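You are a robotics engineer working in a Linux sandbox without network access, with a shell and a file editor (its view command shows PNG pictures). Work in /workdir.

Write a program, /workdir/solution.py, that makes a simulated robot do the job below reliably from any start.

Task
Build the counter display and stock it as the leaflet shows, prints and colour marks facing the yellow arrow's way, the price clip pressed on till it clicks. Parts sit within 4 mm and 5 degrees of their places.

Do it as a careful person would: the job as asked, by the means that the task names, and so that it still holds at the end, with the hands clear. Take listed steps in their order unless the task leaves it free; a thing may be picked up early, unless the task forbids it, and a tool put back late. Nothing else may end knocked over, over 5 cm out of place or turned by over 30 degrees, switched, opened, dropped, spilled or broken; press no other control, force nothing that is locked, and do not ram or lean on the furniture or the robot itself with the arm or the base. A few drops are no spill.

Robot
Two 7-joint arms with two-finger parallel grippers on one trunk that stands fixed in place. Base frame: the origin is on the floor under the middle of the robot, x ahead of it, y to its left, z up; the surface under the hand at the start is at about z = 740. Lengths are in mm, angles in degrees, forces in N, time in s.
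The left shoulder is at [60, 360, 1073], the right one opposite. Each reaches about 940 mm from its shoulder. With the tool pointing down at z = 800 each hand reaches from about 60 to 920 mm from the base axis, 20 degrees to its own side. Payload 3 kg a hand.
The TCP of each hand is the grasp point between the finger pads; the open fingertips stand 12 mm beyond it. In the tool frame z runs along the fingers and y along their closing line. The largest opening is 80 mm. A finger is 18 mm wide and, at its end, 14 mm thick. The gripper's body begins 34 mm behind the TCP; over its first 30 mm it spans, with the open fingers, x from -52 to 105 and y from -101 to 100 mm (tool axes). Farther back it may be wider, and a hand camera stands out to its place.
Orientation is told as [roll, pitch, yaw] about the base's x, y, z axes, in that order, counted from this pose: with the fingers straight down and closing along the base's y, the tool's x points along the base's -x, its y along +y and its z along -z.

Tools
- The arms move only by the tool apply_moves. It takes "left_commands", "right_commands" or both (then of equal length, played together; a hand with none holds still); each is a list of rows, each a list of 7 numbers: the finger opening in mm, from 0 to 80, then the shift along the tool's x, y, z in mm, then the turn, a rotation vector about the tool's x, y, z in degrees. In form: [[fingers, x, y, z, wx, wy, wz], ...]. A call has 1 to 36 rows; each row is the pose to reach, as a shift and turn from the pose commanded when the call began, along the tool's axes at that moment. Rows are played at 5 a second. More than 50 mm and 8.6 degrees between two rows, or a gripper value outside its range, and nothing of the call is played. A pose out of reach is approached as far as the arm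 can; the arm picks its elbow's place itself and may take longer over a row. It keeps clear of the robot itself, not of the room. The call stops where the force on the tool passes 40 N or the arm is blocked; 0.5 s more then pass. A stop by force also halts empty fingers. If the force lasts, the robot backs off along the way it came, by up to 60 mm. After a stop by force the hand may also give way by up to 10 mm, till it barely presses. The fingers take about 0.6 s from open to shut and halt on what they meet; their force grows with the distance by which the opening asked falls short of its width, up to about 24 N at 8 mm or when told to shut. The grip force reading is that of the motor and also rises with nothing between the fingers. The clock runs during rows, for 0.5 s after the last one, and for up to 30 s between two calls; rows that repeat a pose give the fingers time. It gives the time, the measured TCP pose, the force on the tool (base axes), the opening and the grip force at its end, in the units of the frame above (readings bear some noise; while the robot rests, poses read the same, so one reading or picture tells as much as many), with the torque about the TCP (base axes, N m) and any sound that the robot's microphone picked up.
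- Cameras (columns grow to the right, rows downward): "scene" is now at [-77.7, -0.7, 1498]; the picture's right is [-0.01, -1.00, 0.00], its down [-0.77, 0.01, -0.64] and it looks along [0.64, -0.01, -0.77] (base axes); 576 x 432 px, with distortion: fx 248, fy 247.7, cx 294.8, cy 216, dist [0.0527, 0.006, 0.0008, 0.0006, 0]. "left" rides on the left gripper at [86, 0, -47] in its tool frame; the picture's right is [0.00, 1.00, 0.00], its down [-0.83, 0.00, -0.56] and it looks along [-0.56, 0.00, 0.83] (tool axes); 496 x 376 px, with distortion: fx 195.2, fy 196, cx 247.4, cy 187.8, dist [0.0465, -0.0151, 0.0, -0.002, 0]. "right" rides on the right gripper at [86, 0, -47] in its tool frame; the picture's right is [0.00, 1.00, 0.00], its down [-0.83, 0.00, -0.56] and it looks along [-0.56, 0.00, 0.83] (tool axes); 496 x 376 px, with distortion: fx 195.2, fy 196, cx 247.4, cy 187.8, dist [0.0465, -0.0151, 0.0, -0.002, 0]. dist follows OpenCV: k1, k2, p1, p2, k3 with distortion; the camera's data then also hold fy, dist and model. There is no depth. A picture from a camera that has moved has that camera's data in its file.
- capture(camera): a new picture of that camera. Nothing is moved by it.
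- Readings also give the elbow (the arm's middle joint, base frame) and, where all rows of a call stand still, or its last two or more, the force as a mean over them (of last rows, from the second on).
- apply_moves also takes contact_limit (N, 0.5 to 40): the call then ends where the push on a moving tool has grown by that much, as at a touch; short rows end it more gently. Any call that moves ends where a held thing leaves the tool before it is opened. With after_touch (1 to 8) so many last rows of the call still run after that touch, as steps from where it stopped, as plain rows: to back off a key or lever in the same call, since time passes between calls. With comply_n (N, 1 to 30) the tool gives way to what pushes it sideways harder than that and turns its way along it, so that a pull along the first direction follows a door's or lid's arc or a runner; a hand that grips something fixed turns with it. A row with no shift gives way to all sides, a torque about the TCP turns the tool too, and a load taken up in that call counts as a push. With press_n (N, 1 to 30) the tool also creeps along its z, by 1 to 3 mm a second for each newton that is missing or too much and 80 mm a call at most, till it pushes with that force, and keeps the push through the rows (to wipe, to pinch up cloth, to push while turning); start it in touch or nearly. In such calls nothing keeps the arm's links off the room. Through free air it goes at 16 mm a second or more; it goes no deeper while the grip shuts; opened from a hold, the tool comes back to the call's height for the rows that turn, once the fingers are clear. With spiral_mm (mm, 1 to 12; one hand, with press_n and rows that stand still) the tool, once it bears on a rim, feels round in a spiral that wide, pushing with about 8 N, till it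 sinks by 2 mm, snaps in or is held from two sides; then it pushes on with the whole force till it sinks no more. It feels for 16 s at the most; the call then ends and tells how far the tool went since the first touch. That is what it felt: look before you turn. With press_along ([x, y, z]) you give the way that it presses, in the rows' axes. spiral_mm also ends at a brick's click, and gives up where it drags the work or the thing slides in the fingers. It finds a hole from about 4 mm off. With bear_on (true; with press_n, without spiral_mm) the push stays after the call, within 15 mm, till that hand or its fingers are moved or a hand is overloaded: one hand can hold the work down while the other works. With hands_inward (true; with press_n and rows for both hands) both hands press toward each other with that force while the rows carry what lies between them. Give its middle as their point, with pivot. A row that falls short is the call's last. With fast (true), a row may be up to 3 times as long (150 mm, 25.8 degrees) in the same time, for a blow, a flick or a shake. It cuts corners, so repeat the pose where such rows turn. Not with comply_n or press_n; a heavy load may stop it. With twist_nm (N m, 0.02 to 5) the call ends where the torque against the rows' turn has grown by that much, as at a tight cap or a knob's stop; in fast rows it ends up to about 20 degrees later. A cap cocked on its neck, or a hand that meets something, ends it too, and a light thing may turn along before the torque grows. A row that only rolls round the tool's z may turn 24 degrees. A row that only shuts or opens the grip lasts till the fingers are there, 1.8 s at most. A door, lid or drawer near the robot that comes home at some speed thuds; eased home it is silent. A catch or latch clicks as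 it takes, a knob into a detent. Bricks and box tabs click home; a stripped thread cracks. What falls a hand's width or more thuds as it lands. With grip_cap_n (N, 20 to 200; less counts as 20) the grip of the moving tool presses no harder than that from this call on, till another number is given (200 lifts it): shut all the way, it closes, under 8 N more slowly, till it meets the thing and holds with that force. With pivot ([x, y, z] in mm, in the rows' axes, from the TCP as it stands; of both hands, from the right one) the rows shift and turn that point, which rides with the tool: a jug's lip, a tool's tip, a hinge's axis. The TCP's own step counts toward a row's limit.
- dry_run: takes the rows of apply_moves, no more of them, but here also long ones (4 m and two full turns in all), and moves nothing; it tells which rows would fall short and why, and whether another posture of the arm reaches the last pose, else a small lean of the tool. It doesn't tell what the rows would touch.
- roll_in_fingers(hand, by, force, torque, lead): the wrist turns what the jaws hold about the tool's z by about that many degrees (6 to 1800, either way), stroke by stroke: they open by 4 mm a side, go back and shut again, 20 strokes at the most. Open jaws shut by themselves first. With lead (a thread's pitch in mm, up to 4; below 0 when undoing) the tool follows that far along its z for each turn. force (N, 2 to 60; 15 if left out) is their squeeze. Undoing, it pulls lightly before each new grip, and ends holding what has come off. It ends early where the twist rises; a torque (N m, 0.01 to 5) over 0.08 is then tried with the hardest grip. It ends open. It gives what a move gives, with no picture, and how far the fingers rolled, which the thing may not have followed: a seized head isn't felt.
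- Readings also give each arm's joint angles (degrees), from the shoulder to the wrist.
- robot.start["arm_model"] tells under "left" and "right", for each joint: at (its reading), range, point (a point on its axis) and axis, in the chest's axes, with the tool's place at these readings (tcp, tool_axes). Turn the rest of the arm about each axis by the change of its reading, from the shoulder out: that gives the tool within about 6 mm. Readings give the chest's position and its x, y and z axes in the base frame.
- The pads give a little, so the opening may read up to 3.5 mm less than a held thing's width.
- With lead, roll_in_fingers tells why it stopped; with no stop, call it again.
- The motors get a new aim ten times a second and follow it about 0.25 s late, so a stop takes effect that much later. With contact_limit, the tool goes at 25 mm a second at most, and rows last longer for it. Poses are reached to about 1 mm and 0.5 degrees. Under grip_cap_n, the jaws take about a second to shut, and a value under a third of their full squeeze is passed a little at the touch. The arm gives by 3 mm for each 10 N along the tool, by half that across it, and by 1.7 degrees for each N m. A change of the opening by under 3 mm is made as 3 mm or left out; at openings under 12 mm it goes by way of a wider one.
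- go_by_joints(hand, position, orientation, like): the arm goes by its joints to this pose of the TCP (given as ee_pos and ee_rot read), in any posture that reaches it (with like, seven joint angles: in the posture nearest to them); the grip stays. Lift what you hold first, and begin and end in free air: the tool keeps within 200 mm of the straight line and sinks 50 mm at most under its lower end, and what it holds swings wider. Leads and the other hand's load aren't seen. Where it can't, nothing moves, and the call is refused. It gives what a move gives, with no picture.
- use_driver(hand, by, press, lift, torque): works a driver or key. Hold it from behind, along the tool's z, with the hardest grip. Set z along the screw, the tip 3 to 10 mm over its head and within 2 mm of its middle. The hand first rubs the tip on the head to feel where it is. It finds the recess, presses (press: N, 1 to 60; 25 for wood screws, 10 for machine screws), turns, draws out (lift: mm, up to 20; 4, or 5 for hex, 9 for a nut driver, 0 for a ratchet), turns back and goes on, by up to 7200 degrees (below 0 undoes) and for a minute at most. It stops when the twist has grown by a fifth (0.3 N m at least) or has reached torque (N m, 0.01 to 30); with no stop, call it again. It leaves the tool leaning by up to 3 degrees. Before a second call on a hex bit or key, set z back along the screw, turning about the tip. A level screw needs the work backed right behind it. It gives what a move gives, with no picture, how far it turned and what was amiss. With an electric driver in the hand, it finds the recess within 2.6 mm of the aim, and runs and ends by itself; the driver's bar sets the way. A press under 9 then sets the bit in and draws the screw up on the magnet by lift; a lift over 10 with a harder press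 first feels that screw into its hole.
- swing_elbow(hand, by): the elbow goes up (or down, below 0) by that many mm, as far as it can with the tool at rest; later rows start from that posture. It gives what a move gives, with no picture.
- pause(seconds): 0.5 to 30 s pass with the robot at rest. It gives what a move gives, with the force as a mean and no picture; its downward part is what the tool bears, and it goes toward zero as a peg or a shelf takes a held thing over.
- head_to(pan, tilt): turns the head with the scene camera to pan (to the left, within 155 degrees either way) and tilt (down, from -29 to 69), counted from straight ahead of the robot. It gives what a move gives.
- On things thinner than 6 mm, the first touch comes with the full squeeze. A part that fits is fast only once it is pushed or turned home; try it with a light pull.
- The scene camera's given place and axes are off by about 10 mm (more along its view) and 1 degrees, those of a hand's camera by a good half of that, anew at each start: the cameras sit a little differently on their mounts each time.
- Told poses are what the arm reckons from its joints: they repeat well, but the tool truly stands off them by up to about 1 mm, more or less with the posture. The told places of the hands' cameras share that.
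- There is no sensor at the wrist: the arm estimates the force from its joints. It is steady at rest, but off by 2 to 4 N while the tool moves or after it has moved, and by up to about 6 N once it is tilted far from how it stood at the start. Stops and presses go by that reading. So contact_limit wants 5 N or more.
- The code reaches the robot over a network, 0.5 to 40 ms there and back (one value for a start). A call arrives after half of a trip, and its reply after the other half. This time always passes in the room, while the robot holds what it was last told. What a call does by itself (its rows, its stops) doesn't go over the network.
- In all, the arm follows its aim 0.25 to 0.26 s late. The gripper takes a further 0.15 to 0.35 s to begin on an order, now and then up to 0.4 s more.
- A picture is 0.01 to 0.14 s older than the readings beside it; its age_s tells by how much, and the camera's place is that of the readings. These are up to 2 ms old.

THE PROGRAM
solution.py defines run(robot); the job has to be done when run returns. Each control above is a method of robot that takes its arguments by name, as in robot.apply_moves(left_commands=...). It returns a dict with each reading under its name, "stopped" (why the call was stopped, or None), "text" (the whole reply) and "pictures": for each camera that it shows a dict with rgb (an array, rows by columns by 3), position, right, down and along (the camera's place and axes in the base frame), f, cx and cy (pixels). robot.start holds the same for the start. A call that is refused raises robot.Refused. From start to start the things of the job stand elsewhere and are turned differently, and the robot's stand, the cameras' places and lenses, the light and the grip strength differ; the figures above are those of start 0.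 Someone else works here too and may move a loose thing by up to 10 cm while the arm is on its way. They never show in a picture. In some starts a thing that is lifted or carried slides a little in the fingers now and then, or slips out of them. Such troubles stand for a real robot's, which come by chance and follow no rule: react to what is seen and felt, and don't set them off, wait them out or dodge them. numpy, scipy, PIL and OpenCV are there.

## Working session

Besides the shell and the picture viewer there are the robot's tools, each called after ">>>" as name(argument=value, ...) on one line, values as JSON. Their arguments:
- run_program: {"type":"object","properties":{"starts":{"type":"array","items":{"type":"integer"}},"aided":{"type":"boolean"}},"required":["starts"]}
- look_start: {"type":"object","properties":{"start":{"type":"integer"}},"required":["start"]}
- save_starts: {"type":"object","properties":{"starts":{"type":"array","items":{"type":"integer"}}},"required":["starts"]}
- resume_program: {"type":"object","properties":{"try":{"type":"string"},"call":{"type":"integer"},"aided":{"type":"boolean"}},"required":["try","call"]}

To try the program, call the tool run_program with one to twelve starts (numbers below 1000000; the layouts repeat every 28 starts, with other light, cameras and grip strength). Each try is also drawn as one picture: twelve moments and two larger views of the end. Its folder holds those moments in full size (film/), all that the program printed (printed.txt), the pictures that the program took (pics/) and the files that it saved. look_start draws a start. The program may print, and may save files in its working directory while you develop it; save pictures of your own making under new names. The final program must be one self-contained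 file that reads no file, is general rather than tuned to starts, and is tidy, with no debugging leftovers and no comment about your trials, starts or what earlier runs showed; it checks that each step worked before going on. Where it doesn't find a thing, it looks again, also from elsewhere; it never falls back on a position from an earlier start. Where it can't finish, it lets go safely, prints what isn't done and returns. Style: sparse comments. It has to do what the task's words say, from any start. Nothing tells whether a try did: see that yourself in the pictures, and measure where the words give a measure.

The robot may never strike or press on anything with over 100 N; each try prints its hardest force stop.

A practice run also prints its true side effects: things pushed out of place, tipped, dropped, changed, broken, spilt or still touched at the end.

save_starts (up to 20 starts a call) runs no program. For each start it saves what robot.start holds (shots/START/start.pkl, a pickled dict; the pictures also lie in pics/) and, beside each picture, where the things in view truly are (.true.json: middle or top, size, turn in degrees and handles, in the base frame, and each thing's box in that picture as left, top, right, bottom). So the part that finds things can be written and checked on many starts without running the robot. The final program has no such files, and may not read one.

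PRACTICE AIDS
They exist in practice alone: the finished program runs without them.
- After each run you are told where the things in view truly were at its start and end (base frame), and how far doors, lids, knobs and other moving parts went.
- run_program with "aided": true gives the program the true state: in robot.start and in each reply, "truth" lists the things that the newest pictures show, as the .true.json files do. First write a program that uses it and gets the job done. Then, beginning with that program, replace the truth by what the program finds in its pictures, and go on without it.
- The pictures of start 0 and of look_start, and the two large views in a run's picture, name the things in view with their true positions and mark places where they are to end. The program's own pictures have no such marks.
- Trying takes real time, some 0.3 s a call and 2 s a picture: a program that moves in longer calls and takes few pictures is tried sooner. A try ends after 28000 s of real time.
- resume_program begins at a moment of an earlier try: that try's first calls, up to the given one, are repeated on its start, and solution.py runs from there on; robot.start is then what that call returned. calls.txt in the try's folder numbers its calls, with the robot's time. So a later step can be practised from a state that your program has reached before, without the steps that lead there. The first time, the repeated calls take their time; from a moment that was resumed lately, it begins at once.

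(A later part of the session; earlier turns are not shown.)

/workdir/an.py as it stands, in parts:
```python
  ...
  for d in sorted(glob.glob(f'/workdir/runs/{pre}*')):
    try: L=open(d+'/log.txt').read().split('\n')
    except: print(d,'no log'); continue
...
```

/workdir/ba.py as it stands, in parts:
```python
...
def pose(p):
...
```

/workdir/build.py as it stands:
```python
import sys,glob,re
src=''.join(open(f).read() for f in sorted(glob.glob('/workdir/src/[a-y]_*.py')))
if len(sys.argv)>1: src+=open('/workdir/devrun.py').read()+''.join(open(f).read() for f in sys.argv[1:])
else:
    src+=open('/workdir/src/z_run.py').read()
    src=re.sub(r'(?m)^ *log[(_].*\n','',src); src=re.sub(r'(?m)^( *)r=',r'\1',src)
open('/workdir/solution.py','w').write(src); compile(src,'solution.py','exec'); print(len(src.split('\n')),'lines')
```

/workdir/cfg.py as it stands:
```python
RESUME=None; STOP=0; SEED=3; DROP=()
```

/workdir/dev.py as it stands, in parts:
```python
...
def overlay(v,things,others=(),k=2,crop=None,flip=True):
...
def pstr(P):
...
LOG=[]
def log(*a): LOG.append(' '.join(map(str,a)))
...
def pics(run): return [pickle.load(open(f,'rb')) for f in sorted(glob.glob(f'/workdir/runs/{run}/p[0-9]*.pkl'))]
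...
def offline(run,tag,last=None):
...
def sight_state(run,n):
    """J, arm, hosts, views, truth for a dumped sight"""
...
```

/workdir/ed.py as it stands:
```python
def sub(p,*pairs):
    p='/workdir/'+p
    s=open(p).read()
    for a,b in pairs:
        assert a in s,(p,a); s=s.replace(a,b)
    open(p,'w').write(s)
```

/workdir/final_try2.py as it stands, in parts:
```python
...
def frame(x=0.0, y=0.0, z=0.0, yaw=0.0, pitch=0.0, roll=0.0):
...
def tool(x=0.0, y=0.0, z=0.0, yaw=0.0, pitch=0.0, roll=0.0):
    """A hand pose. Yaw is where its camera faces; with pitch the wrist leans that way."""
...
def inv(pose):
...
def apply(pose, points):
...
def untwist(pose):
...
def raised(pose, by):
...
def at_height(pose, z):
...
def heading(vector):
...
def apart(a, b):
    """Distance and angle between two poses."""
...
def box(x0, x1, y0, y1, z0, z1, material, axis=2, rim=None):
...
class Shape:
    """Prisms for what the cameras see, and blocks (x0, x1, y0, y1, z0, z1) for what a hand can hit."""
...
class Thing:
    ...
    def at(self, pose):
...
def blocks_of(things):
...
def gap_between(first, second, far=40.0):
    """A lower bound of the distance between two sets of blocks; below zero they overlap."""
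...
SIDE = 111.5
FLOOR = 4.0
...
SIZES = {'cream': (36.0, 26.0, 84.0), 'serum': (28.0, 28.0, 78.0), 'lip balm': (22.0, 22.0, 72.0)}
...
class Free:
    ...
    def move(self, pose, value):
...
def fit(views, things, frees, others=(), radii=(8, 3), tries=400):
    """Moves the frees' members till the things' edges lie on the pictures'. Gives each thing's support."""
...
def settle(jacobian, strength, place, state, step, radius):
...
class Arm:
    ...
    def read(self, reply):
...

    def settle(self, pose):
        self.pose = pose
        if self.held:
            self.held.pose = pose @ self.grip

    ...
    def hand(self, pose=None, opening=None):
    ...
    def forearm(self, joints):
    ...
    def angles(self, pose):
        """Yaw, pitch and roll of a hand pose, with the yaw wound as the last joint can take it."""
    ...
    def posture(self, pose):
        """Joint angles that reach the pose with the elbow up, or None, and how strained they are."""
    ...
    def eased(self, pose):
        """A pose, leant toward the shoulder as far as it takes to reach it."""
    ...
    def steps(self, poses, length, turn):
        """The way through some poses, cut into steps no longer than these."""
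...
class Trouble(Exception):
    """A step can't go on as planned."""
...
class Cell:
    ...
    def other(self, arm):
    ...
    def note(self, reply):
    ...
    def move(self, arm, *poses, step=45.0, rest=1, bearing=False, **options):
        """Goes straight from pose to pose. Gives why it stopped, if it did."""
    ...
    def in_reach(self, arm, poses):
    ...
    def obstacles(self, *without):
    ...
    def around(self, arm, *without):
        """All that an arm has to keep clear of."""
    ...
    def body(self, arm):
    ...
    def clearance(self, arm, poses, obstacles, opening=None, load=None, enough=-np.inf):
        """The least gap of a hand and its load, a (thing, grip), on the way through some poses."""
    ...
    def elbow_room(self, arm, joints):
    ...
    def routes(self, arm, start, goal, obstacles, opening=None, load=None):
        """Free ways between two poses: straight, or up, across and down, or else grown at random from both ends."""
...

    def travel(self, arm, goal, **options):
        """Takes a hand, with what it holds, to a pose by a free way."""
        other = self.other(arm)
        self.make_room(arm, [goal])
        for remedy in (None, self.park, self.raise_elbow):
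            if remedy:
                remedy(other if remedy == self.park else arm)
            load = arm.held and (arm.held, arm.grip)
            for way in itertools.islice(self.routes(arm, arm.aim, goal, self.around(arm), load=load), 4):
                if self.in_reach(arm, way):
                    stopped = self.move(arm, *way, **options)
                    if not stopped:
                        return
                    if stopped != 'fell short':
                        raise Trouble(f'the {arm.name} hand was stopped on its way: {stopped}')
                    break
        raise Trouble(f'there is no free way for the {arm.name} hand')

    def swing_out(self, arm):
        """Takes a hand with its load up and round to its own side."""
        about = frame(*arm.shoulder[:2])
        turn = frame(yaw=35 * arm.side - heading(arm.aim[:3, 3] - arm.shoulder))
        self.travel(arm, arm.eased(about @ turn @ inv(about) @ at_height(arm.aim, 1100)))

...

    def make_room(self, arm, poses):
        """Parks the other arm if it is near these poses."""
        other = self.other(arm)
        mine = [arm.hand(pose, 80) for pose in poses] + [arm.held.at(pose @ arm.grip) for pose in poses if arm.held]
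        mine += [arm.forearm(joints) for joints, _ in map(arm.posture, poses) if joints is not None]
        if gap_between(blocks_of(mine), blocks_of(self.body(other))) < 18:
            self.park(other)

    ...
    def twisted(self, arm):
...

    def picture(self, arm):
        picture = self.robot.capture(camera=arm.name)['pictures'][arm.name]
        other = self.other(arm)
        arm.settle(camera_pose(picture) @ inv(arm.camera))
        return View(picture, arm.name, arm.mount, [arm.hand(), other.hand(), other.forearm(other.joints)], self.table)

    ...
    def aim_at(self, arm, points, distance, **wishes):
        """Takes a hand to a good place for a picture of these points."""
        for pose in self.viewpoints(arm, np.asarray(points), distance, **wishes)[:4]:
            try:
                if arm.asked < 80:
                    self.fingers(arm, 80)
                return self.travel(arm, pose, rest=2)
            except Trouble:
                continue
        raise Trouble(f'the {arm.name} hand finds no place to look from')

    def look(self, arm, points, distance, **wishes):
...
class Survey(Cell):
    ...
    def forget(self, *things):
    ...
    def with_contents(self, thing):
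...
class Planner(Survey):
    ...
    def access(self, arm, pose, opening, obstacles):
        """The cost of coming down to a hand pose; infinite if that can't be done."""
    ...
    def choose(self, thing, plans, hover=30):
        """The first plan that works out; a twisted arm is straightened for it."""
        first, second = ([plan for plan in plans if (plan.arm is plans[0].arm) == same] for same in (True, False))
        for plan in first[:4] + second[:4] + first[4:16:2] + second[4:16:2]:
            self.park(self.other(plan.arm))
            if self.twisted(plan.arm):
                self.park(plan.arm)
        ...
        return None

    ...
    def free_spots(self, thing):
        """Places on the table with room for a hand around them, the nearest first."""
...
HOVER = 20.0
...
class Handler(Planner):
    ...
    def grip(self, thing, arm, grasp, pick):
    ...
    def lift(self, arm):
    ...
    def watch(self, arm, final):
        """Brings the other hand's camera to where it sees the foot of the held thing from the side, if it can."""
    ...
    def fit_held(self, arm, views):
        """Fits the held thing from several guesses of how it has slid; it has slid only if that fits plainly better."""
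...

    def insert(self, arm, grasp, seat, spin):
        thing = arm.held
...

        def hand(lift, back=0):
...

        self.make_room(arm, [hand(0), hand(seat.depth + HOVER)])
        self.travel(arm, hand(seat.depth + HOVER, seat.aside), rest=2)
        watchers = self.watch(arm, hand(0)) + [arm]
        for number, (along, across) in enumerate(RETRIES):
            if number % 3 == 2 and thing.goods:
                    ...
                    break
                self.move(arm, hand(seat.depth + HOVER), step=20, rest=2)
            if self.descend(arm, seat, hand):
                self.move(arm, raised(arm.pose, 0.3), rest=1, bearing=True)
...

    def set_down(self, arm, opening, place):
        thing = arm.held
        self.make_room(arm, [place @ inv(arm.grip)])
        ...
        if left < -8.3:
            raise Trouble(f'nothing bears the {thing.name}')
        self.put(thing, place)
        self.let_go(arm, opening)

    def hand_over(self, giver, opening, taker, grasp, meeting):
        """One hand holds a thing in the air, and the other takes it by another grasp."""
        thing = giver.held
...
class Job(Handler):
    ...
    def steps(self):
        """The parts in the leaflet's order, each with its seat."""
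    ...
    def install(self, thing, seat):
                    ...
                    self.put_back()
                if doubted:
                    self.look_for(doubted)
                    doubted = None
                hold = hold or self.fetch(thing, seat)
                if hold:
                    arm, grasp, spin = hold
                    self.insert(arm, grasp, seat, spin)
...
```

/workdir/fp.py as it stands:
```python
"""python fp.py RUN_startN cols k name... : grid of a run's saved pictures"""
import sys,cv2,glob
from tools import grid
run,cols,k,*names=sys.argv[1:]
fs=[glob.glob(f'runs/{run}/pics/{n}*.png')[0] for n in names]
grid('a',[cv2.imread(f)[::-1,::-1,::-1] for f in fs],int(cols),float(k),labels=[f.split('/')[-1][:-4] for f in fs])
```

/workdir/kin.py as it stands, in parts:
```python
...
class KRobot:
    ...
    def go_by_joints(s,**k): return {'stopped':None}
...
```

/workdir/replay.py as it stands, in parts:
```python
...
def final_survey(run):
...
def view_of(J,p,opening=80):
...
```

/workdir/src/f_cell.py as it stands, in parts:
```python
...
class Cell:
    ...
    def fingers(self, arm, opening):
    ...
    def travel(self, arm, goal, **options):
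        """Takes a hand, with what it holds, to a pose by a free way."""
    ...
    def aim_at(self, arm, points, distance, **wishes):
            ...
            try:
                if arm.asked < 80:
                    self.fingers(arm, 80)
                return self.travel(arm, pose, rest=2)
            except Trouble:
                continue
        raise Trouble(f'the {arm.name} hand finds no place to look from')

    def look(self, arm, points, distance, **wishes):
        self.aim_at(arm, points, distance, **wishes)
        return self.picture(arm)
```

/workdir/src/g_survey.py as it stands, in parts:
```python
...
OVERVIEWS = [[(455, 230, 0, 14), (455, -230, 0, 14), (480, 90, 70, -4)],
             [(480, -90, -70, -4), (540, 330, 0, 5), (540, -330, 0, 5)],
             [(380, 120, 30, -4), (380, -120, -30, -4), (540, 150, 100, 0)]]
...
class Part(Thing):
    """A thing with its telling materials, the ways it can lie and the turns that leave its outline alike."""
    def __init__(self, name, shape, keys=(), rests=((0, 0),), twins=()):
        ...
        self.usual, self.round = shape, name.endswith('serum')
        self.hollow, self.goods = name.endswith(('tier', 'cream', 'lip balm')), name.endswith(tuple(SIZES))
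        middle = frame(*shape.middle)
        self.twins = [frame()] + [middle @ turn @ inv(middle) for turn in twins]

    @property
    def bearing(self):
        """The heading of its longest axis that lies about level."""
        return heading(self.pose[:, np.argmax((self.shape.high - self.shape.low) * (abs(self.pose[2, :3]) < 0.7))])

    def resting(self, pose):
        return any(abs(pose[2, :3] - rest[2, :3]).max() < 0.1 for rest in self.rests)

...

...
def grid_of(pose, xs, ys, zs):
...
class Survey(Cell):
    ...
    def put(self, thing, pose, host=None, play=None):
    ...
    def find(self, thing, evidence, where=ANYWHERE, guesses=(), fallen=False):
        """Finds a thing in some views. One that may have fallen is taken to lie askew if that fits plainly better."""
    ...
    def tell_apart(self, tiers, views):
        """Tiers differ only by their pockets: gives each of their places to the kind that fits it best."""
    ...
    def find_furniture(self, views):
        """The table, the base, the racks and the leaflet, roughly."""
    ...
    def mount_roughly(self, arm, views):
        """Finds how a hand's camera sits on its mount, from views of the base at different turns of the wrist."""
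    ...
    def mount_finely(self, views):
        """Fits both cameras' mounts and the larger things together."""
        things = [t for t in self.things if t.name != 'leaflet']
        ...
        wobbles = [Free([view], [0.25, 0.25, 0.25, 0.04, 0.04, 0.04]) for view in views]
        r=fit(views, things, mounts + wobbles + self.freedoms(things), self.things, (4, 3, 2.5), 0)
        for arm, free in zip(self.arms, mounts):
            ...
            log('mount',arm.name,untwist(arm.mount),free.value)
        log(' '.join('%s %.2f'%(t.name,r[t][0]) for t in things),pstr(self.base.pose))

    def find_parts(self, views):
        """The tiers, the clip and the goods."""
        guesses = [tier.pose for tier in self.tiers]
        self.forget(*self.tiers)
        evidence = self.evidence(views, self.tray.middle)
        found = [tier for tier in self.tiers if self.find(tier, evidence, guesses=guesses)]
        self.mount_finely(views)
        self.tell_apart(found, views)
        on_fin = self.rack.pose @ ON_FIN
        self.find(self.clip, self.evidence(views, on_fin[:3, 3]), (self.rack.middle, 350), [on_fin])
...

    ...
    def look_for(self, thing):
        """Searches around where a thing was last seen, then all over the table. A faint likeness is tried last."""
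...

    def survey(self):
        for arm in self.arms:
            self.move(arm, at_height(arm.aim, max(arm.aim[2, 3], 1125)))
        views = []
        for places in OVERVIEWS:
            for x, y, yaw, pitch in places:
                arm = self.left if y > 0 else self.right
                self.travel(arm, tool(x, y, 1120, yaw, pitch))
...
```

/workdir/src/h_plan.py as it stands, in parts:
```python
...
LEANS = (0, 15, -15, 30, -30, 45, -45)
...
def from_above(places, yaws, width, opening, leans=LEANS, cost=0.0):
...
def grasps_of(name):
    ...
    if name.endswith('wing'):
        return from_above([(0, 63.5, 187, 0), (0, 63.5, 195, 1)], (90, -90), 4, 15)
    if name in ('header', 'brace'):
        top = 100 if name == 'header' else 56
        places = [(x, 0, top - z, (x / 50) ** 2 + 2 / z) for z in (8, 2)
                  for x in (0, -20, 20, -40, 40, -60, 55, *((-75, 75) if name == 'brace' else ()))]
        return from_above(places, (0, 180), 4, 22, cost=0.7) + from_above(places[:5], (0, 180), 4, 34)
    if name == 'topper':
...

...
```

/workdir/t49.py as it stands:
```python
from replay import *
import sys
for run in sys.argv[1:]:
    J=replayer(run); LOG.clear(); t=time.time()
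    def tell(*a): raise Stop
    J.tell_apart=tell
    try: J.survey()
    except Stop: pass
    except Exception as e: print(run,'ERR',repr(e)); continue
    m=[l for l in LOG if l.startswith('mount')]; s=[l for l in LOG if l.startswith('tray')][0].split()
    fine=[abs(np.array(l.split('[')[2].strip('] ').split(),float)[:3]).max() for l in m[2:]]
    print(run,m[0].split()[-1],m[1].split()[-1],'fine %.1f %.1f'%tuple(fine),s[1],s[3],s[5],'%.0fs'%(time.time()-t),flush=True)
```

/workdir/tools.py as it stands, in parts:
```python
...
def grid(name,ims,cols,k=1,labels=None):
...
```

```bash
cd /workdir; cat layouts.txt; echo; cat kk.sh; cat kin.py | head -60; grep -n "def palm_shape" -A24 src/b_models.py; grep -n "def wing_shape" -A12 src/b_models.py; grep -n "def brace_shape" -A6 src/b_models.py;  grep -n "def rack_shape" -A8 src/b_models.py
```

```text
030_start28 030_start29 026_start2 028_start3 030_start32 034_start5 030_start34 028_start7 029_start8 030_start37 034_start10 030_start11 029_start12 029_start13 028_start14 029_start15 029_start16 025_start17 033_start18 033_start19 033_start20 033_start21 033_start22 028_start23 033_start24 033_start25 034_start26 034_start27 
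#!/bin/bash
cd /workdir; export OMP_NUM_THREADS=1; printf '%s\n' "$@" | xargs -P2 -n1 python kin.py 2>&1 | sed 's/there is no way to take the/NOWAY/g' | cut -c1-400
# kinematic dry simulation of the whole job from a saved state
from dev import *
import sys,traceback
class KRobot:
    class Refused(Exception): pass
    def way(s,kw):
        h='left' if 'left_commands' in kw else 'right'; a=getattr(s.J,h)
        return a,[a.aim@twist(r[1:]) for r in kw[h+'_commands']],kw[h+'_commands'][-1][0]
    def dry_run(s,**kw):
        a,P,_=s.way(kw); ob=blocks_of(s.J.body(s.J.other(a)))
        for p in a.steps([a.aim,*P],80,40):
            j,st=a.posture(p)
            if j is None or np.hypot(*(p[:2,3]-s.J.other(a).shoulder[:2]))<215 or gap_between(blocks_of([a.forearm(j)]),ob)<-10: log('#dry short'); return {'text':'fall short'}
        return {'text':''}
    def apply_moves(s,**kw):
        a,P,o=s.way(kw); s.n+=1; j=a.posture(P[-1])[0]
        if j is None: log('  NOTE unreachable',a.name,pstr(P[-1]@DOWN))
        else: a.joints=j
        a.settle(P[-1]); a.opening=o if o else (a.width if a.held else s.J.expect); return {'stopped':None}
    def swing_elbow(s,**k): return {'stopped':None}
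    def go_by_joints(s,**k): return {'stopped':None}
class KJob(Job):
    expect=0
    def note(s,r): return r['stopped']
    def picture(s,a): return None
    def recheck(s,*a): pass
    def sight(s,*a): return 0
    def examine(s,t): t.sure=t.examined=True
    def in_place(s,*a): return True
    def twisted(s,a): return False
    def press_home(s,a): return True
    def close_on(s,t,a,g): s.expect=g.width-.5; r=Job.close_on(s,t,a,g); s.expect=0; return r
    def lower(s,a,pose,slow,limit,up=UP):
        d={5:7 if slow[0][1]==12 else 3.5,6:9,8:2 if len(slow)==2 else 0}[limit]; s.move(a,shifted(pose,d*up)); return d
    def inspect(s): pass
    def look_for(s,t): raise Trouble('notseen')
def _fit(views,things,*a,**k): return {t:(1,100) for t in things}
class _V:
    told=np.eye(4)
def kin(run,tag=0,start=None,edit=None):
    import dev; dev.fit=_fit
    J=offline(run,tag); J.__class__=KJob; KJob.picture=lambda s,a:_V(); R=KRobot(); R.J=J; R.n=0; J.robot=R; LOG.clear(); t0=time.time(); out=[]
    for a in J.arms: a.settle(a.aim); a.joints=a.posture(a.aim)[0] if a.posture(a.aim)[0] is not None else a.joints
    if edit: edit(J)
    for i,(t,seat) in enumerate(J.steps()):
        if i<(tag if start is None else start): continue
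        k=len(LOG); err=''
        try: J.install(t,seat)
        except Exception as e:
            err='!!%s:%s(%s)'%(t.name,e,'<'.join(f.name for f in traceback.extract_tb(e.__traceback__)[:0:-1]))
            for a in J.arms:
                if a.held: a.release()
            J.put(t,seat.goal(),J.base,seat.play)
        L=LOG[k:]; pl=[l.split(' (')[0].split()[1:] for l in L if l.startswith('  plan')]
        out.append('+'.join(('H' if p[0]=='header' and t.name!='header' else '')+p[-2][0]+'%.0f'%float(p[-1]) for p in pl)+('?w' if any('no watcher' in l for l in L) else '')+('?u' if any('unreach' in l for l in L) else '')+err)
    print(run,' '.join(out),'%.0fs'%(time.time()-t0),flush=True); return J
if __name__=='__main__':
    for r in sys.argv[1:]: kin(r)
146:def palm_shape():
147-    return Shape([box(*b, 'hand') for b in PALM])
148-
149-
150-@functools.cache
151-def hand_shape(opening):
152-    """A hand with its wrist and camera, in the tool's frame."""
153-    parts, blocks = palm_shape().prisms[:6], PALM[:]
154-    y = opening / 2
155-    for s in (-1, 1):
156-        parts += [box(-9, 9, s * y, s * (y + 14), -7, 12, 'hand'),
157-                  Prism([(s * (y + a), z) for a, z in ((6, -7), (15, -7), (27, -34), (12, -34))], 0, -11, 11, 'hand')]
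158-        blocks += [(-9, 9, s * y, s * (y + 14), -5, 12), (-10, 10, s * y, s * (y + 17), -13, -5),
159-                   (-11, 11, s * (y + 5), s * (y + 22), -23, -13), (-11, 11, s * (y + 5), s * (y + 27), -34, -23)]
160-    return Shape(parts, blocks)
26:def wing_shape(front=-93.1, back=93.9, post=54.1, behind=72.9, top=200.0, ledge=89.0, slot=2.7, low=170.0,
27-               deep=64.0, tab=10.0, rise=26.0, step=24.5):
28-    outlines = [rectangle(post, behind, 0, low), rectangle(post, 63.5 - slot, low, top),
29-                rectangle(63.5 + slot, behind, low, top), rectangle(behind, back, 0, deep),
30-                rectangle(behind, 82.5 - slot, deep, ledge), rectangle(82.5 + slot, back, deep, ledge)]
31-    for y, z in STEPS.values():
32-        outlines += [rectangle(front if z < 40 else y - step, post if z > 100 else y + 49 - step, 0, z),
33-                     [(y - tab, z), (y + tab, z), (y + tab, z + rise - 5), (y + tab - 2.5, z + rise),
34-                      (y - tab + 2.5, z + rise), (y - tab, z + rise - 5)]]
35-    return Shape([Prism(o, 0, -2, 2, 'teal', 'flute') for o in outlines])
36-
37-
38-def slotted(height, slot, material, w=123.0, gap=2.4):
44:def brace_shape(top=56.0, slot=24.0, w=123.0):
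45-    return Shape(slotted(top, slot, 'wood', w))
46-
47-
48-def header_shape(top=100.0, slot=24.0, w=123.0, notch=92.0, left=63.0, right=87.0, bar=30.0, low=6.0, high=24.0):
49-    parts = slotted(notch, slot, 'card', w)
50-    parts += [Prism(rectangle(a, b, notch, top), 1, -2, 2, 'card', 'flute') for a, b in ((-w, left), (right, w))]
104:def rack_shape(w=139.5, front=-129.7, back=100.0, fin=-90.0, thick=2.0, left=-5.0, right=115.0, high=25.7,
105-               stand=-80.0, tall=29.0, comb=50.0, wide=8.0, teeth=15.0):
106-    parts = [box(-w, w, front, back, -PLATE, 0, 'plate'), box(left, right, fin - thick, fin + thick, 0, high, 'wood'),
107-             box(stand - 30, stand + 30, fin - thick, fin + thick, 0, tall, 'wood')]
108-    slots = [-52.0, *CARD_SLOTS.values(), 87.0]
109-    for x in (-comb, comb):
110-        parts += [box(x - wide, x + wide, a + 2.5, b - 2.5, 0, teeth, 'wood') for a, b in zip(slots, slots[1:])]
111-    return Shape(parts)
112-
```

```bash
cd /workdir; grep -n "^PALM" -A6 src/b_models.py; cat > t51.py <<'E'
from dev import *
J=offline(sys.argv[1] if (sys:=__import__('sys')).argv[1:] else '030_start11',3); t=J.brace; goal=dict(J.steps())[t].goal()
print('header x',apply(inv(J.rack.pose),J.header.pose[:3,3])[0])
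def who(arm,pose,op):
    h=blocks_of([arm.hand(pose,op)]); g={o.name:gap_between(h,blocks_of([o])) for o in J.things if o is not t}; n=min(g,key=g.get); return '%s %.1f'%(n[:6],g[n])
for x in (-75,-60,55,75):
  for yaw in (0,180):
    for lean in (-15,0,15):
      row=[]
      for z in (2,8,14):
        G=tool(x,0,56-z,yaw,lean); c=[min(J.access(a,P@G,22,J.obstacles(t)) for a in J.arms) for P in (t.pose,goal)]
        row.append((c,'z%d pick %.1f(%s) place %.1f(%s)'%(z,c[0],who(J.left,t.pose@G,22),c[1],who(J.left,goal@G,22))))
      if any(sum(r[0])<99 for r in row): print(x,yaw,lean,' | '.join(r[1] for r in row))
E
python t51.py; grep -l "plan brace.*75.0 -\?0.0 54.0\|plan brace.*[56][05].0 -\?0.0 54.0" runs/0[2-4]*/log.txt | sed 's/.*start//; s/\/log.txt//' | awk '{print $1%28}' | sort -nu | tr '\n' ' '
```

```text
140:PALM = [(-23, 23, -102, 102, -70, -34), (-28, 28, -99, 99, -125, -70), (-53, -23, -18, 18, -84, -44),
141-        (-50, 50, -50, 50, -190, -110), (-62, 62, -100, 100, -150, -118), (-70, 70, -70, 70, -290, -190),
142-        (23, 80, -7, 7, -100, -68), (70, 114, -19, 19, -86, -47)]
143-
144-
145-@functools.cache
146-def palm_shape():
header x -96.55767697735558
55 180 0 z2 pick 1.0(header 5.1) place 1.2(far wi 2.8) | z8 pick 1.0(header 5.1) place 1.2(far wi 2.7) | z14 pick 1.0(header 5.1) place inf(far wi -0.6)
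75 180 0 z2 pick 0.6(header 13.5) place 1.2(far wi 2.8) | z8 pick 0.6(header 13.5) place inf(far wi -2.6) | z14 pick 0.6(header 13.5) place inf(far wi -8.6)
75 180 15 z2 pick 1.1(header 11.5) place 1.1(far wi 2.8) | z8 pick 1.2(header 8.0) place 1.2(far wi 2.8) | z14 pick 1.7(header 3.4) place 1.7(far wi 2.8)
5 6 7 9 10 13 18 23 26 
```

```bash
cd /workdir; python - <<'E'
from ed import sub
sub('src/h_plan.py',
('''(0, 63.5, 195, 1)], (90, -90), 4, 15)''','''(0, 63.5, 195, 2.5)], (90, -90), 4, 15)'''),
('''        places = [(x, 0, top - z, (x / 50) ** 2 + 2 / z) for z in (8, 2)
                  for x in (0, -20, 20, -40, 40, -60, 55, *((-75, 75) if name == 'brace' else ()))]
        return from_above(places, (0, 180), 4, 22, cost=0.7) + from_above(places[:5], (0, 180), 4, 34)''',
'''        places = [(x, 0, top - deep, (x / 50) ** 2 + risk) for deep, risk in ((14, 0), (8, 1.2), (2, 5))
                  for x in (0, -20, 20, -40, 40, -60, 55, *((65, -75, 75) if name == 'brace' else ()))]
        return from_above(places, (0, 180), 4, 22, (*LEANS, 8, -8), 0.7) + from_above(places[:5], (0, 180), 4, 34)'''))
sub('src/f_cell.py',
('''            try:
                if arm.asked < 80:
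                    self.fingers(arm, 80)
                return self.travel(arm, pose, rest=2)
            except Trouble:
                continue
''','''            try:
                self.travel(arm, pose, rest=2)
            except Trouble:
                continue
            if arm.asked < 80:
                self.fingers(arm, 80)
            return
'''))
E
cat > x6.py <<'E'
def run(robot):
    _pk.dump({k:v for k,v in robot.start.items() if k not in('pictures','truth')},open('stuck.pkl','wb'))
E
python build.py cfg.py devstate.py x6.py
```

```text
2678 lines
```

>>> resume_program(try="042_start123", call=208)

```text
start 123: the program ran to its end; ended at 362 s after 0 calls; force stops 1, the hardest at 42 N; side effects: none; picture: runs/045_start123/film.png
truly, at the start (base frame, mm): display base middle [406.0, -47.0, 758.0], turned -97.0 degrees; stepped wing middle [401.0, 307.0, 849.0], turned -89.0 degrees; stepped wing middle [401.0, 272.0, 849.0], turned -89.0 degrees; back brace middle [402.0, 202.0, 777.0], turned 1.0 degrees; header card middle [401.0, 237.0, 799.0], turned 1.0 degrees; round topper middle [322.0, 146.0, 785.0], turned 1.0 degrees; lip balm tier middle [512.0, -360.0, 762.0], turned -90.0 degrees; lip balm carton middle [318.0, -360.0, 785.0], turned -90.0 degrees; lip balm carton middle [318.0, -248.0, 785.0], turned -90.0 degrees; lip balm carton middle [361.0, -538.0, 776.0], turned -52.0 degrees; serum tier middle [578.0, -360.0, 762.0], turned -90.0 degrees; serum bottle middle [318.0, -416.0, 788.0], turned -90.0 degrees; serum bottle middle [376.0, -393.0, 788.0], turned -90.0 degrees; serum bottle middle [318.0, -304.0, 788.0], turned -90.0 degrees; cream tier middle [446.0, -360.0, 762.0], turned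 -90.0 degrees; cream carton middle [489.0, -535.0, 782.0], turned 60.0 degrees
truly, at the end (base frame, mm): display base middle [434.0, -32.0, 758.0], turned -98.0 degrees; stepped wing middle [431.0, -144.0, 844.0], turned -98.0 degrees; stepped wing middle [470.0, 78.0, 854.0], turned -97.0 degrees; back brace middle [562.0, -29.0, 848.0], turned -82.0 degrees; header card middle [301.0, 233.0, 799.0], turned 1.0 degrees; round topper middle [322.0, 143.0, 785.0], turned 1.0 degrees; lip balm tier middle [512.0, -360.0, 762.0], turned -90.0 degrees; lip balm carton middle [318.0, -360.0, 785.0], turned -90.0 degrees; lip balm carton middle [318.0, -248.0, 785.0], turned -90.0 degrees; lip balm carton middle [361.0, -538.0, 776.0], turned -52.0 degrees; serum tier middle [578.0, -360.0, 762.0], turned -90.0 degrees; serum bottle middle [318.0, -416.0, 788.0], turned -90.0 degrees; serum bottle middle [376.0, -393.0, 788.0], turned -90.0 degrees; serum bottle middle [318.0, -304.0, 788.0], turned -90.0 degrees; cream tier middle [446.0, -360.0, 762.0], turned -90.0 degrees; cream carton middle [489.0, -535.0, 782.0], turned 60.0 degrees
```

```bash
cd /workdir; cp final_try2.py solution.py; cat > t52.py <<'E'
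from dev import *
st=pickle.load(open('runs/045_start123/stuck.pkl','rb')); print(st['text'][-500:])
J=offline('030_start11',3)
for a in J.arms: a.read(st); a.aim=a.pose; print(a.name,a.pose[:3,3],a.angles(a.pose),a.joints,a.opening,a.force,a.posture(a.pose))
M=frame(433.6,-33,740,-97.7)@inv(J.base.pose)
for t in J.with_contents(J.base): t.pose=M@t.pose
J.forget(J.brace)
for a in J.arms:
  for op in (a.opening,80):
    h=blocks_of([a.hand(None,op)]); g={o.name+str(i):gap_between(h,blocks_of([o])) for i,o in enumerate([*J.things,*J.body(J.other(a))])}; print(a.name,op,sorted((round(float(v),1),k) for k,v in g.items())[:3])
    print('  up',[round(float(J.clearance(a,[raised(a.aim,z)],J.around(a),op)),1) for z in range(0,200,15)], 'elbow',J.elbow_room(a,a.joints))
    print('  routes',len(list(itertools.islice(J.routes(a,a.aim,tool(430,570*a.side,1140),J.around(a),op),2))))
E
python t52.py
```

```text
186.0]
right_ee_pos: [515.5, -110.3, 918.2]
right_ee_rot: [-5.1, 40.0, 76.4]
right_wrist_force: [-0.1, 1.5, 0.4]
right_mean force: [-0.28, 1.27, 0.62]
right_moment: [-0.4, -0.2, 0.03]
right_grip_width: 0.0
right_finger_force: 29.8
right_joint angles: [69.1, 26.6, -33.4, 112.2, -15.8, 73.6, -35.0]
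right_elbow: [175.1, -186.9, 1325.0]
chest position: [0.0, -0.1, 1073.0]
chest axes: [[1.0, 0.0, 0.0], [0.0, 1.0, 0.0], [0.0, 0.0, 1.0]]
head pan, tilt: [-5.3, 54.4]
stops so far: 1, the hardest at 42 N
left [626.1 -20.4 935.4] [-165.5  -37.3    1.3] [   7.1   57.6   35.1   58.7   -0.9   94.8 -130.4] 80.0 [-1.3  0.8 -0.9] (array([  24.25,   52.85,    3.65,   57.83,   22.1 ,   97.31, -140.56]), 0.0819074432822628)
right [ 515.5 -110.3  918.2] [76.4 40.  -5.1] [ 69.1  26.6 -33.4 112.2 -15.8  73.6 -35. ] 0.0 [-0.1  1.5  0.4] (array([ 42.03,  22.87,  -3.95, 111.32, -27.03,  77.45, -26.73]), 0.06831274407458014)
left 80.0 [(-24.0, 'right21'), (40.0, 'base1'), (40.0, 'clip11')]
  up [-24.0, -19.4, -11.9, -2.1, -3.6, -7.9, -9.7, -8.7, -7.7, -6.7, -5.7, -19.7, -34.7, -49.7] elbow 40.0
  routes 0
left 80 [(-24.0, 'right21'), (40.0, 'base1'), (40.0, 'clip11')]
  up [-24.0, -19.4, -11.9, -2.1, -3.6, -7.9, -9.7, -8.7, -7.7, -6.7, -5.7, -19.7, -34.7, -49.7] elbow 40.0
  routes 0
right 0.0 [(-51.0, 'forearm22'), (-24.0, 'left21'), (28.6, 'far wing5')]
  up [-51.0, -64.1, -76.6, -87.5, -98.5, -109.4, -113.1, -104.5, -95.2, -85.9, -76.5, -67.2, -57.8, -46.4] elbow 40.0
  routes 0
right 80 [(-51.0, 'forearm22'), (-24.0, 'left21'), (30.4, 'far wing5')]
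  up [-51.0, -64.1, -76.6, -87.5, -98.5, -109.4, -113.1, -104.5, -95.2, -85.9, -76.5, -67.2, -57.8, -46.4] elbow 40.0
  routes 0
```

```bash
cd /workdir; cat > t53.py <<'E'
from replay import *
J,P=final_survey('042_start123'); b=J.base; b.pose=frame(423.6,-45.7,740,-99.8)
for w,s in zip(J.wings,(-1,1)): J.put(w,b.pose@frame(s*SIDE,11.9,FLOOR),b,(.6,.8,.7,.3,1.5,.3))
J.forget(J.clip); a=J.right; t=J.brace; t.host=None; a.held=t; ims=[]
for ns in ([200,201],[220,221],[227,228]):
    a.grip=inv(tool(75,0,54,180,0)); a.opening=4; a.settle(P[ns[1]]['tool'])
    V=[view_of(J,P[n],80 if P[n]['cam']=='left' else 4) for n in ns]; V[0].hands.append(a.hand()); LOG.clear(); J.fit_held(a,V); print(LOG)
    ims+=[overlay(v,[t],J.things,1) for v in V[:1]]
grid('a',ims,3)
E
python t53.py; grep -h "held still" runs/040*/log.txt runs/038*/log.txt | awk '{m=($5>$9?$5:$9); print int(m*20)/20}' | sort -n | uniq -c | tr '\n' ';'; for n in brace header wing; do echo; echo $n; grep -h -B1 "^  sight .*$n \[" runs/040*/log.txt runs/038*/log.txt runs/037*/log.txt | grep "held still" | awk '{m=($5>$9?$5:$9); print int(m*20)/20}' | sort -n | uniq -c | tr '\n' ';'; done
```

```text
['  held still -0.01 -0.15 0.15 slid 0.68 0.50 0.46 [ 6.47  0.33  4.73 -0.87 25.64 -0.05]']
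['  held still 0.50 0.18 0.33 slid 0.61 0.20 0.50 [ 0.42  0.71  6.79 -0.16 -2.55 -0.06]']
['  held still -0.03 -0.14 0.12 slid 0.05 -0.14 0.28 [ -0.09   0.6  -11.77  -0.29  -0.45  -0.58]']
      1 0.15;      1 0.35;      9 0.4;     24 0.45;     74 0.5;    126 0.55;    132 0.6;    144 0.65;    151 0.7;    143 0.75;     81 0.8;     14 0.85;      6 0.9;
brace
      1 0.4;      1 0.45;      3 0.5;     11 0.55;     19 0.6;     16 0.65;      9 0.7;
header
      1 0.55;      6 0.6;      8 0.65;     16 0.7;     14 0.75;     14 0.8;      3 0.85;
wing
      1 0.4;      2 0.45;     19 0.5;     37 0.55;     26 0.6;     21 0.65;     18 0.7;      7 0.75;
```

View /workdir/v/a.png

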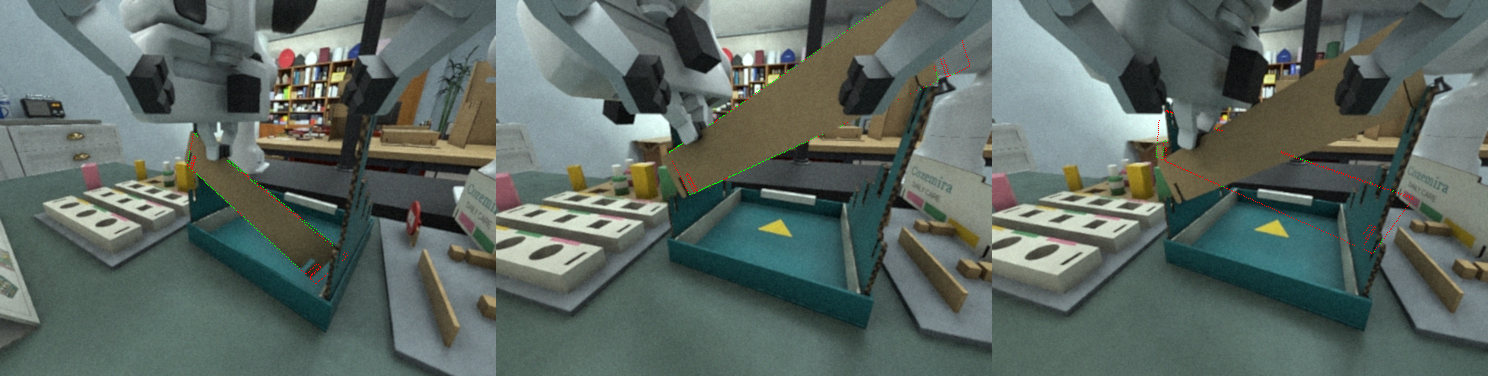

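```bash
cd /workdir
cat > t54.py <<'E'
from dev import *
import sys
j3=[]; marg=[]
lo,hi=np.array([-164,-99,-164,6,-164,-33,-209]),np.array([164,99,164,174,164,179,119])
for r in glob.glob('runs/040_*')+glob.glob('runs/038_*'):
    for f in glob.glob(r+'/p[0-9]*.pkl'):
        p=pickle.load(open(f,'rb')); j=np.array(p['read'][p['cam']+'_joint angles']); j3.append(abs(j[[2,4]]))
j3=np.array(j3); print(len(j3),[(t,int((j3[:,0]>t).sum())) for t in (35,50,60,70,80,100,120)],[(t,int((j3[:,1]>t).sum())) for t in (70,100,120,140)])
E
python t54.py
cat > t55.py <<'E'
from dev import *
import sys
for run in sys.argv[1:]:
    seen=set(); out=[]
    for f in sorted(glob.glob(f'runs/{run}/sight_*.pkl')):
        d=pickle.load(open(f,'rb'))
        if d['held'] in seen or not d['held'].endswith(('wing','brace','header')): continue
        seen.add(d['held']); J,arm,hosts,views,_,d=sight_state(run,int(f[-7:-4])); t=arm.held; p0=t.pose
        J.fit_held(arm,views[-1:]); e=untwist(inv(arm.pose)@t.pose@inv(d['after'][t.name])@arm.pose)
        out.append('%s %.0f/%.0f'%(t.name[:4],np.linalg.norm(e[:3]),np.linalg.norm(e[3:])))
    print(run,*out,flush=True)
E
export OMP_NUM_THREADS=1; (ls runs | grep "^040"; echo 034_start27) | xargs -n 7 -P 2 python t55.py
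cat > t53.py <<'E'
from replay import *
J,P=final_survey('042_start123'); b=J.base; b.pose=frame(423.6,-45.7,740,-99.8)
for w,s in zip(J.wings,(-1,1)): J.put(w,b.pose@frame(s*SIDE,11.9,FLOOR),b,(.6,.8,.7,.3,1.5,.3))
J.forget(J.clip); a=J.right; t=J.brace; t.host=None; a.held=t
a.grip=inv(tool(75,0,54,180,0)); a.opening=4; a.settle(P[201]['tool']); LOG.clear(); J.fit_held(a,[view_of(J,P[201],4)]); print(LOG)
E
python t53.py
```

```text
3124 [(35, 761), (50, 340), (60, 223), (70, 183), (80, 153), (100, 111), (120, 58)] [(70, 80), (100, 7), (120, 1), (140, 0)]
040_start110 near 0/0 far  0/0 brac 1/0 head 1/1
040_start103 near 7/1 far  1/0 brac 0/0 head 1/0
040_start111 near 0/0 far  1/0 brac 0/0 head 2/1
040_start104 near 2/0 far  1/4 brac 1/0 head 2/0
040_start112 near 2/0 far  4/1 brac 1/2 head 0/0
040_start105 near 2/1 far  0/0 brac 5/1 head 0/1
040_start113 near 1/0 far  0/0 brac 1/1 head 1/1
040_start106 near 1/0 far  0/0 brac 1/0 head 3/0
040_start114 near 1/0 far  1/0 brac 1/0 head 1/1
040_start107 near 1/0 far  0/0 brac 2/0 head 2/0
034_start27 near 2/4 far  0/0 brac 1/1 head 2/0
040_start108 near 0/0 far  2/0 brac 2/1 head 2/0
040_start109 near 1/0 far  2/1 brac 1/0 head 1/1
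['  held still 0.48 0.28 0.20 slid 1.01 0.78 0.46 [ 13.07  -0.24 -11.9   -0.77  22.12   0.38]']
```

```bash
cd /workdir; python - <<'E'
from ed import sub
s=open('src/f_cell.py').read()
a=s.index('    def travel(self'); b=s.index('    def swing_out')
s=s[:a]+'''    def go(self, arm, goal, **options):
        """Takes a hand, with what it holds, to a pose by a free way. Gives whether it got there."""
        load = arm.held and (arm.held, arm.grip)
        for way in itertools.islice(self.routes(arm, arm.aim, goal, self.around(arm), load=load), 4):
            if self.in_reach(arm, way):
                stopped = self.move(arm, *way, **options)
                if stopped and stopped != 'fell short':
                    raise Trouble(f'the {arm.name} hand was stopped on its way: {stopped}')
                return not stopped
        return False

    def travel(self, arm, goal, **options):
        """Goes to a pose; if need be the other hand gives way, the elbow rises, or the hand sets out from elsewhere."""
        self.make_room(arm, [goal])
        if self.go(arm, goal, **options):
            return
        afresh = self.work_free if arm.held else self.park
        for remedy, which in ((self.park, self.other(arm)), (self.raise_elbow, arm), (afresh, arm)):
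            remedy(which)
            if self.go(arm, goal, **options):
                return
        raise Trouble(f'there is no free way for the {arm.name} hand')

    def work_free(self, arm):
        """Takes a hand that is hemmed in or wedged up and outward, by whatever small moves it can make."""
        other, load = self.other(arm), arm.held and (arm.held, arm.grip)
        around = self.obstacles(arm.held, other.held), blocks_of(self.body(other))
        random = np.random.default_rng(0)

        def gaps(*poses):
            return np.minimum([self.clearance(arm, poses, obstacles, load=load) for obstacles in around], 25)

        def worth(pose):
            return 2 * gaps(pose).sum() + min(pose[2, 3], 1150) + 0.4 * pose[1, 3] * arm.side

        for _ in range(20):
            here, needs = arm.aim, np.minimum(gaps(arm.aim) - 1, 10)
            log('  WORK FREE',arm.name,here[:3,3],arm.angles(here),gaps(here),arm.joints)
            if here[2, 3] > 1120 and needs.min() == 10:
                return
            poses = [tool(*random.normal(here[:3, 3], 30), *random.normal(arm.angles(here) * [1, 0.9, 0.9], (15, 8, 3)))
                     for _ in range(80)]
            step = next((pose for pose in sorted(poses, key=worth, reverse=True)
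                         if (gaps(here, pose) > needs).all() and self.in_reach(arm, [pose])), None)
            if step is None:
                return
            self.move(arm, step, rest=0, contact_limit=10)

'''+s[b:]
a=s.index('    def make_room(self'); b=s.index('    def picture(self')
s=s[:a]+'''    def elbow_gap(self, arm, poses):
        """How near a hand, its load and its forearm come to the other arm in these poses."""
        mine = [arm.hand(pose, 80) for pose in poses] + [arm.held.at(pose @ arm.grip) for pose in poses if arm.held]
        mine += [arm.forearm(joints) for joints, _ in map(arm.posture, poses) if joints is not None]
        return gap_between(blocks_of(mine), blocks_of(self.body(self.other(arm))))

    def make_room(self, arm, poses):
        if self.elbow_gap(arm, poses) < 18:
            self.park(self.other(arm))

    def park(self, arm, first=True):
        """Takes an empty hand out of the way, if need be after the other, and straightens its arm's posture."""
        goal = tool(430, 570 * arm.side, 1140)
        if arm.held:
            return
        if apart(arm.aim, goal)[0] > 10 and not self.go(arm, goal):
            if first:
                self.park(self.other(arm), False)
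            if not (first and self.go(arm, goal)):
                self.work_free(arm)
                self.go(arm, goal)
        if arm.pose[2, 3] > 1100 and arm.wound > 35:
            try:
                self.note(self.robot.go_by_joints(hand=arm.name, position=goal[:3, 3].tolist(), orientation=[0, 0, 0],
                                                  like=arm.posture(goal)[0].tolist()))
                arm.aim, arm.moves = arm.pose, 0
            except self.robot.Refused:
                pass

'''.replace('elbow_gap','gap_to_other')+s[b:]
open('src/f_cell.py','w').write(s)
sub('src/f_cell.py',('''        """Takes a hand to a good place for a picture of these points."""
''','''        """Takes a hand to a good place for a picture of these points."""
        if arm.wound > 70:
            self.park(arm)
'''))
sub('src/e_arm.py',('''    def settle(self, pose):''','''    @property
    def wound(self):
        """How far the upper arm is twisted."""
        return abs(self.joints[2])

    def settle(self, pose):'''))
sub('src/h_plan.py',('if self.twisted(plan.arm):','if plan.arm.wound > 35:'))
sub('src/g_survey.py',
('''        self.hollow, self.goods = name.endswith(('tier', 'cream', 'lip balm')), name.endswith(tuple(SIZES))
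''','''        self.hollow, self.goods = name.endswith(('tier', 'cream', 'lip balm')), name.endswith(tuple(SIZES))
        self.card = name.endswith(('wing', 'brace', 'header'))
'''),
('''"""Fits both cameras' mounts and the larger things together."""''','''"""Fits both cameras' mounts and the larger things together. Gives how well the base and the rack fit."""'''),
('''        r=fit(views, things, mounts + wobbles''','''        supports = fit(views, things, mounts + wobbles'''),
('''        log(' '.join('%s %.2f'%(t.name,r[t][0]) for t in things),pstr(self.base.pose))
''','''        log(' '.join('%s %.2f'%(t.name,supports[t][0]) for t in things),pstr(self.base.pose))
        return min(supports[self.base][0], supports[self.rack][0])
'''),
('''    def find_parts(self, views):
        """The tiers, the clip and the goods."""
        guesses = [tier.pose for tier in self.tiers]
        self.forget(*self.tiers)
        evidence = self.evidence(views, self.tray.middle)
        found = [tier for tier in self.tiers if self.find(tier, evidence, guesses=guesses)]
        self.mount_finely(views)
        self.tell_apart(found, views)
        on_fin''','''    def find_tiers(self, views):
        guesses = [tier.pose for tier in self.tiers]
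        self.forget(*self.tiers)
        evidence = self.evidence(views, self.tray.middle)
        return [tier for tier in self.tiers if self.find(tier, evidence, guesses=guesses)]

    def find_small_parts(self, views):
        """The clip and the goods."""
        on_fin'''))
s=open('src/g_survey.py').read()
a=s.index('    def survey(self')
s=s[:a]+'''    def overview(self):
        """Views from high above, as many as it takes to find the furniture."""
        views = []
        for places in OVERVIEWS:
            for x, y, yaw, pitch in places:
                arm = self.left if y > 0 else self.right
                self.travel(arm, tool(x, y, 1120, yaw, pitch))
                views.append(self.picture(arm))
            if self.find_furniture(views):
                return views
        raise Trouble('the base, the rack or the tray is not to be seen')

    def close_views(self, swing):
        """Views of the base from all round, of the rack and of the tray, from above any goods that may be there."""
        views, unknown = [], Part('goods', Shape([box(-150, 330, -260, 170, 0, 95, 'white')]))
        for arm in self.arms:
            self.put(unknown, self.tray.pose)
            ahead = heading(self.base.middle - arm.shoulder) + swing
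            near = [self.look(arm, grid_of(self.base.pose, (-110, 0, 110), (-100, 0, 100), [38]), 230,
                              azimuth=ahead + turn * arm.side, dip=dip) for turn, dip in ((60, 62), (-30, 75), (-120, 62))]
            views += near
            if arm is self.left:
                cards = np.vstack([grid_of(self.rack.pose, (-120, 0, 120), [y], [z])
                                   for y, z in ((-170, 0), (-125, 1), (-60, 1), (-35, 56), (0, 100))])
                views += [self.look(arm, cards, 230, azimuth=heading(self.rack.pose[:, 0]) + turn, dip=dip)
                          for turn, dip in ((60, 55), (0, 75))]
            else:
                for xs, ys, azimuth, dip in (((-120, 120), (0, 132), 0, 75), ((-120, 250), (-200, 0), 0, 70),
                                             ((0, 250), (-200, 100), 80, 60)):
                    views.append(self.look(arm, grid_of(self.tray.pose, xs, ys, [100]), 220, azimuth=azimuth, dip=dip))
            self.forget(unknown)
            self.mount_roughly(arm, near)
        return views

    def survey(self):
        """Finds all things; it begins again where the views do not agree with each other."""
        for arm in self.arms:
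            self.move(arm, at_height(arm.aim, max(arm.aim[2, 3], 1125)))
        for swing, least in ((0, 0.42), (20, 0.38), (-20, 0.3)):
            self.overviews = self.overview()
            views = self.overviews + self.close_views(swing)
            for view in views:
                view.pose = view.told @ (self.left if view.camera == 'left' else self.right).mount
            tiers = self.find_tiers(views)
            if self.mount_finely(views) > least:
                self.tell_apart(tiers, views)
                self.find_small_parts(views)
                return
        raise Trouble('the views do not agree with each other')
'''
open('src/g_survey.py','w').write(s)
sub('src/i_hands.py',
('''    def insert(self, arm, grasp, seat, spin):''','''    def turned(self, arm, grasp):
        """Whether a card has turned far in the fingers."""
        return arm.held.card and apart(arm.held.pose @ grasp.pose, arm.pose)[1] > 11

    def regrip(self, arm, grasp):
        """Stands a card on the table and grips it anew."""
        thing, obstacles = arm.held, self.obstacles(arm.held)
        arm.grip = inv(arm.pose) @ thing.pose
        places = [spot @ frame(yaw=yaw) for spot in itertools.islice(self.free_spots(thing), 12) for yaw in range(0, 360, 45)]
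        costs = [sum(self.access(arm, place @ pose, 12, obstacles) for pose in (grasp.pose, inv(arm.grip))) for place in places]
        if min(costs, default=np.inf) == np.inf:
            raise Trouble(f'there is no room to grip the {thing.name} anew')
        place = places[np.argmin(costs)]
        log('  REGRIP',thing.name,pstr(place),untwist(arm.grip@grasp.pose))
        self.stand(arm, place)
        self.fingers(arm, grasp.width + 6)
        self.move(arm, place @ grasp.pose, step=4, contact_limit=10)
        self.fingers(arm, 0)
        arm.grip = inv(arm.pose) @ place
        self.lift(arm)

    def look_at_card(self, arm, grasp, goal):
        """Sees, high above its goal, whether a card hangs as it should, and puts that right."""
        for _ in range(3):
            self.travel(arm, arm.eased(at_height(goal @ grasp.pose, 1090)), rest=2)
            self.fit_held(arm, [self.picture(arm)])
            if not self.turned(arm, grasp):
                return
            self.regrip(arm, grasp)
        raise Trouble(f'the {arm.held.name} keeps turning in the fingers')

    def insert(self, arm, grasp, seat, spin):'''),
('''        self.make_room(arm, [hand(0), hand(seat.depth + HOVER)])
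        self.travel(arm, hand(seat.depth + HOVER, seat.aside), rest=2)
        watchers = self.watch(arm, hand(0)) + [arm]
''','''        def hover():
            if thing.card:
                self.look_at_card(arm, grasp, seat.goal())
            self.make_room(arm, [hand(0), hand(seat.depth + HOVER)])
            self.travel(arm, hand(seat.depth + HOVER, seat.aside), rest=2)
            return self.watch(arm, hand(0)) + [arm]

        watchers = hover()
'''),
('''                self.move(arm, hand(seat.depth + HOVER), step=20, rest=2)
            if self.descend''','''                if self.turned(arm, grasp) or self.gap_to_other(arm, [hand(0), hand(seat.depth + HOVER)]) < 6:
                    log('  REHOVER')
                    watchers = hover()
                else:
                    self.move(arm, hand(seat.depth + HOVER), step=20, rest=2)
            if self.descend'''),
('''    def set_down(self, arm, opening, place):
        thing = arm.held''','''    def stand(self, arm, place):
        """Lowers a held thing to a place, till it is borne."""
        thing = arm.held'''),
('''            raise Trouble(f'nothing bears the {thing.name}')
        self.put(thing, place)
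''','''            raise Trouble(f'nothing bears the {thing.name}')

    def set_down(self, arm, opening, place):
        self.stand(arm, place)
        self.put(arm.held, place)
'''))
sub('src/j_job.py',
('''                if doubted:
                    self.look_for(doubted)
                    doubted = None
''','''                if doubted:
                    before = self.base.pose
                    self.look_for(doubted)
                    self.base.reviewed |= doubted is self.base and apart(before, self.base.pose)[0] < 5
                    doubted = None
'''),
('''        for arm in self.arms:
            self.park(arm)
''','''        for arm in self.arms:
            try:
                self.park(arm)
            except Trouble as trouble:
                print(f'Not clear, as {trouble}.')
'''))
E
sed -i "s/    def twisted(s,a): return False/    def fit_held(s,*a): pass/" kin.py; sed -i "s/^def _fit(views/Arm.wound=0\ndef _fit(views/" kin.py; python build.py; python lint.py; awk 'length>125{print FILENAME":"FNR}' solution.py; cp final_try2.py solution.py; time ./kk.sh $(cat layouts.txt)
```

```text
2709 lines
attrs never read set()
2320 126 places = [spot @ frame(yaw=yaw) for spot in itertools.islice
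2321 128 costs = [sum(self.access(arm, place @ pose, 12, obstacles) f
[]
solution.py:2320
solution.py:2321
Still running in the background as job /tmp/bash_jobs.1000/bfe95e549c31 (pid 16003).
```

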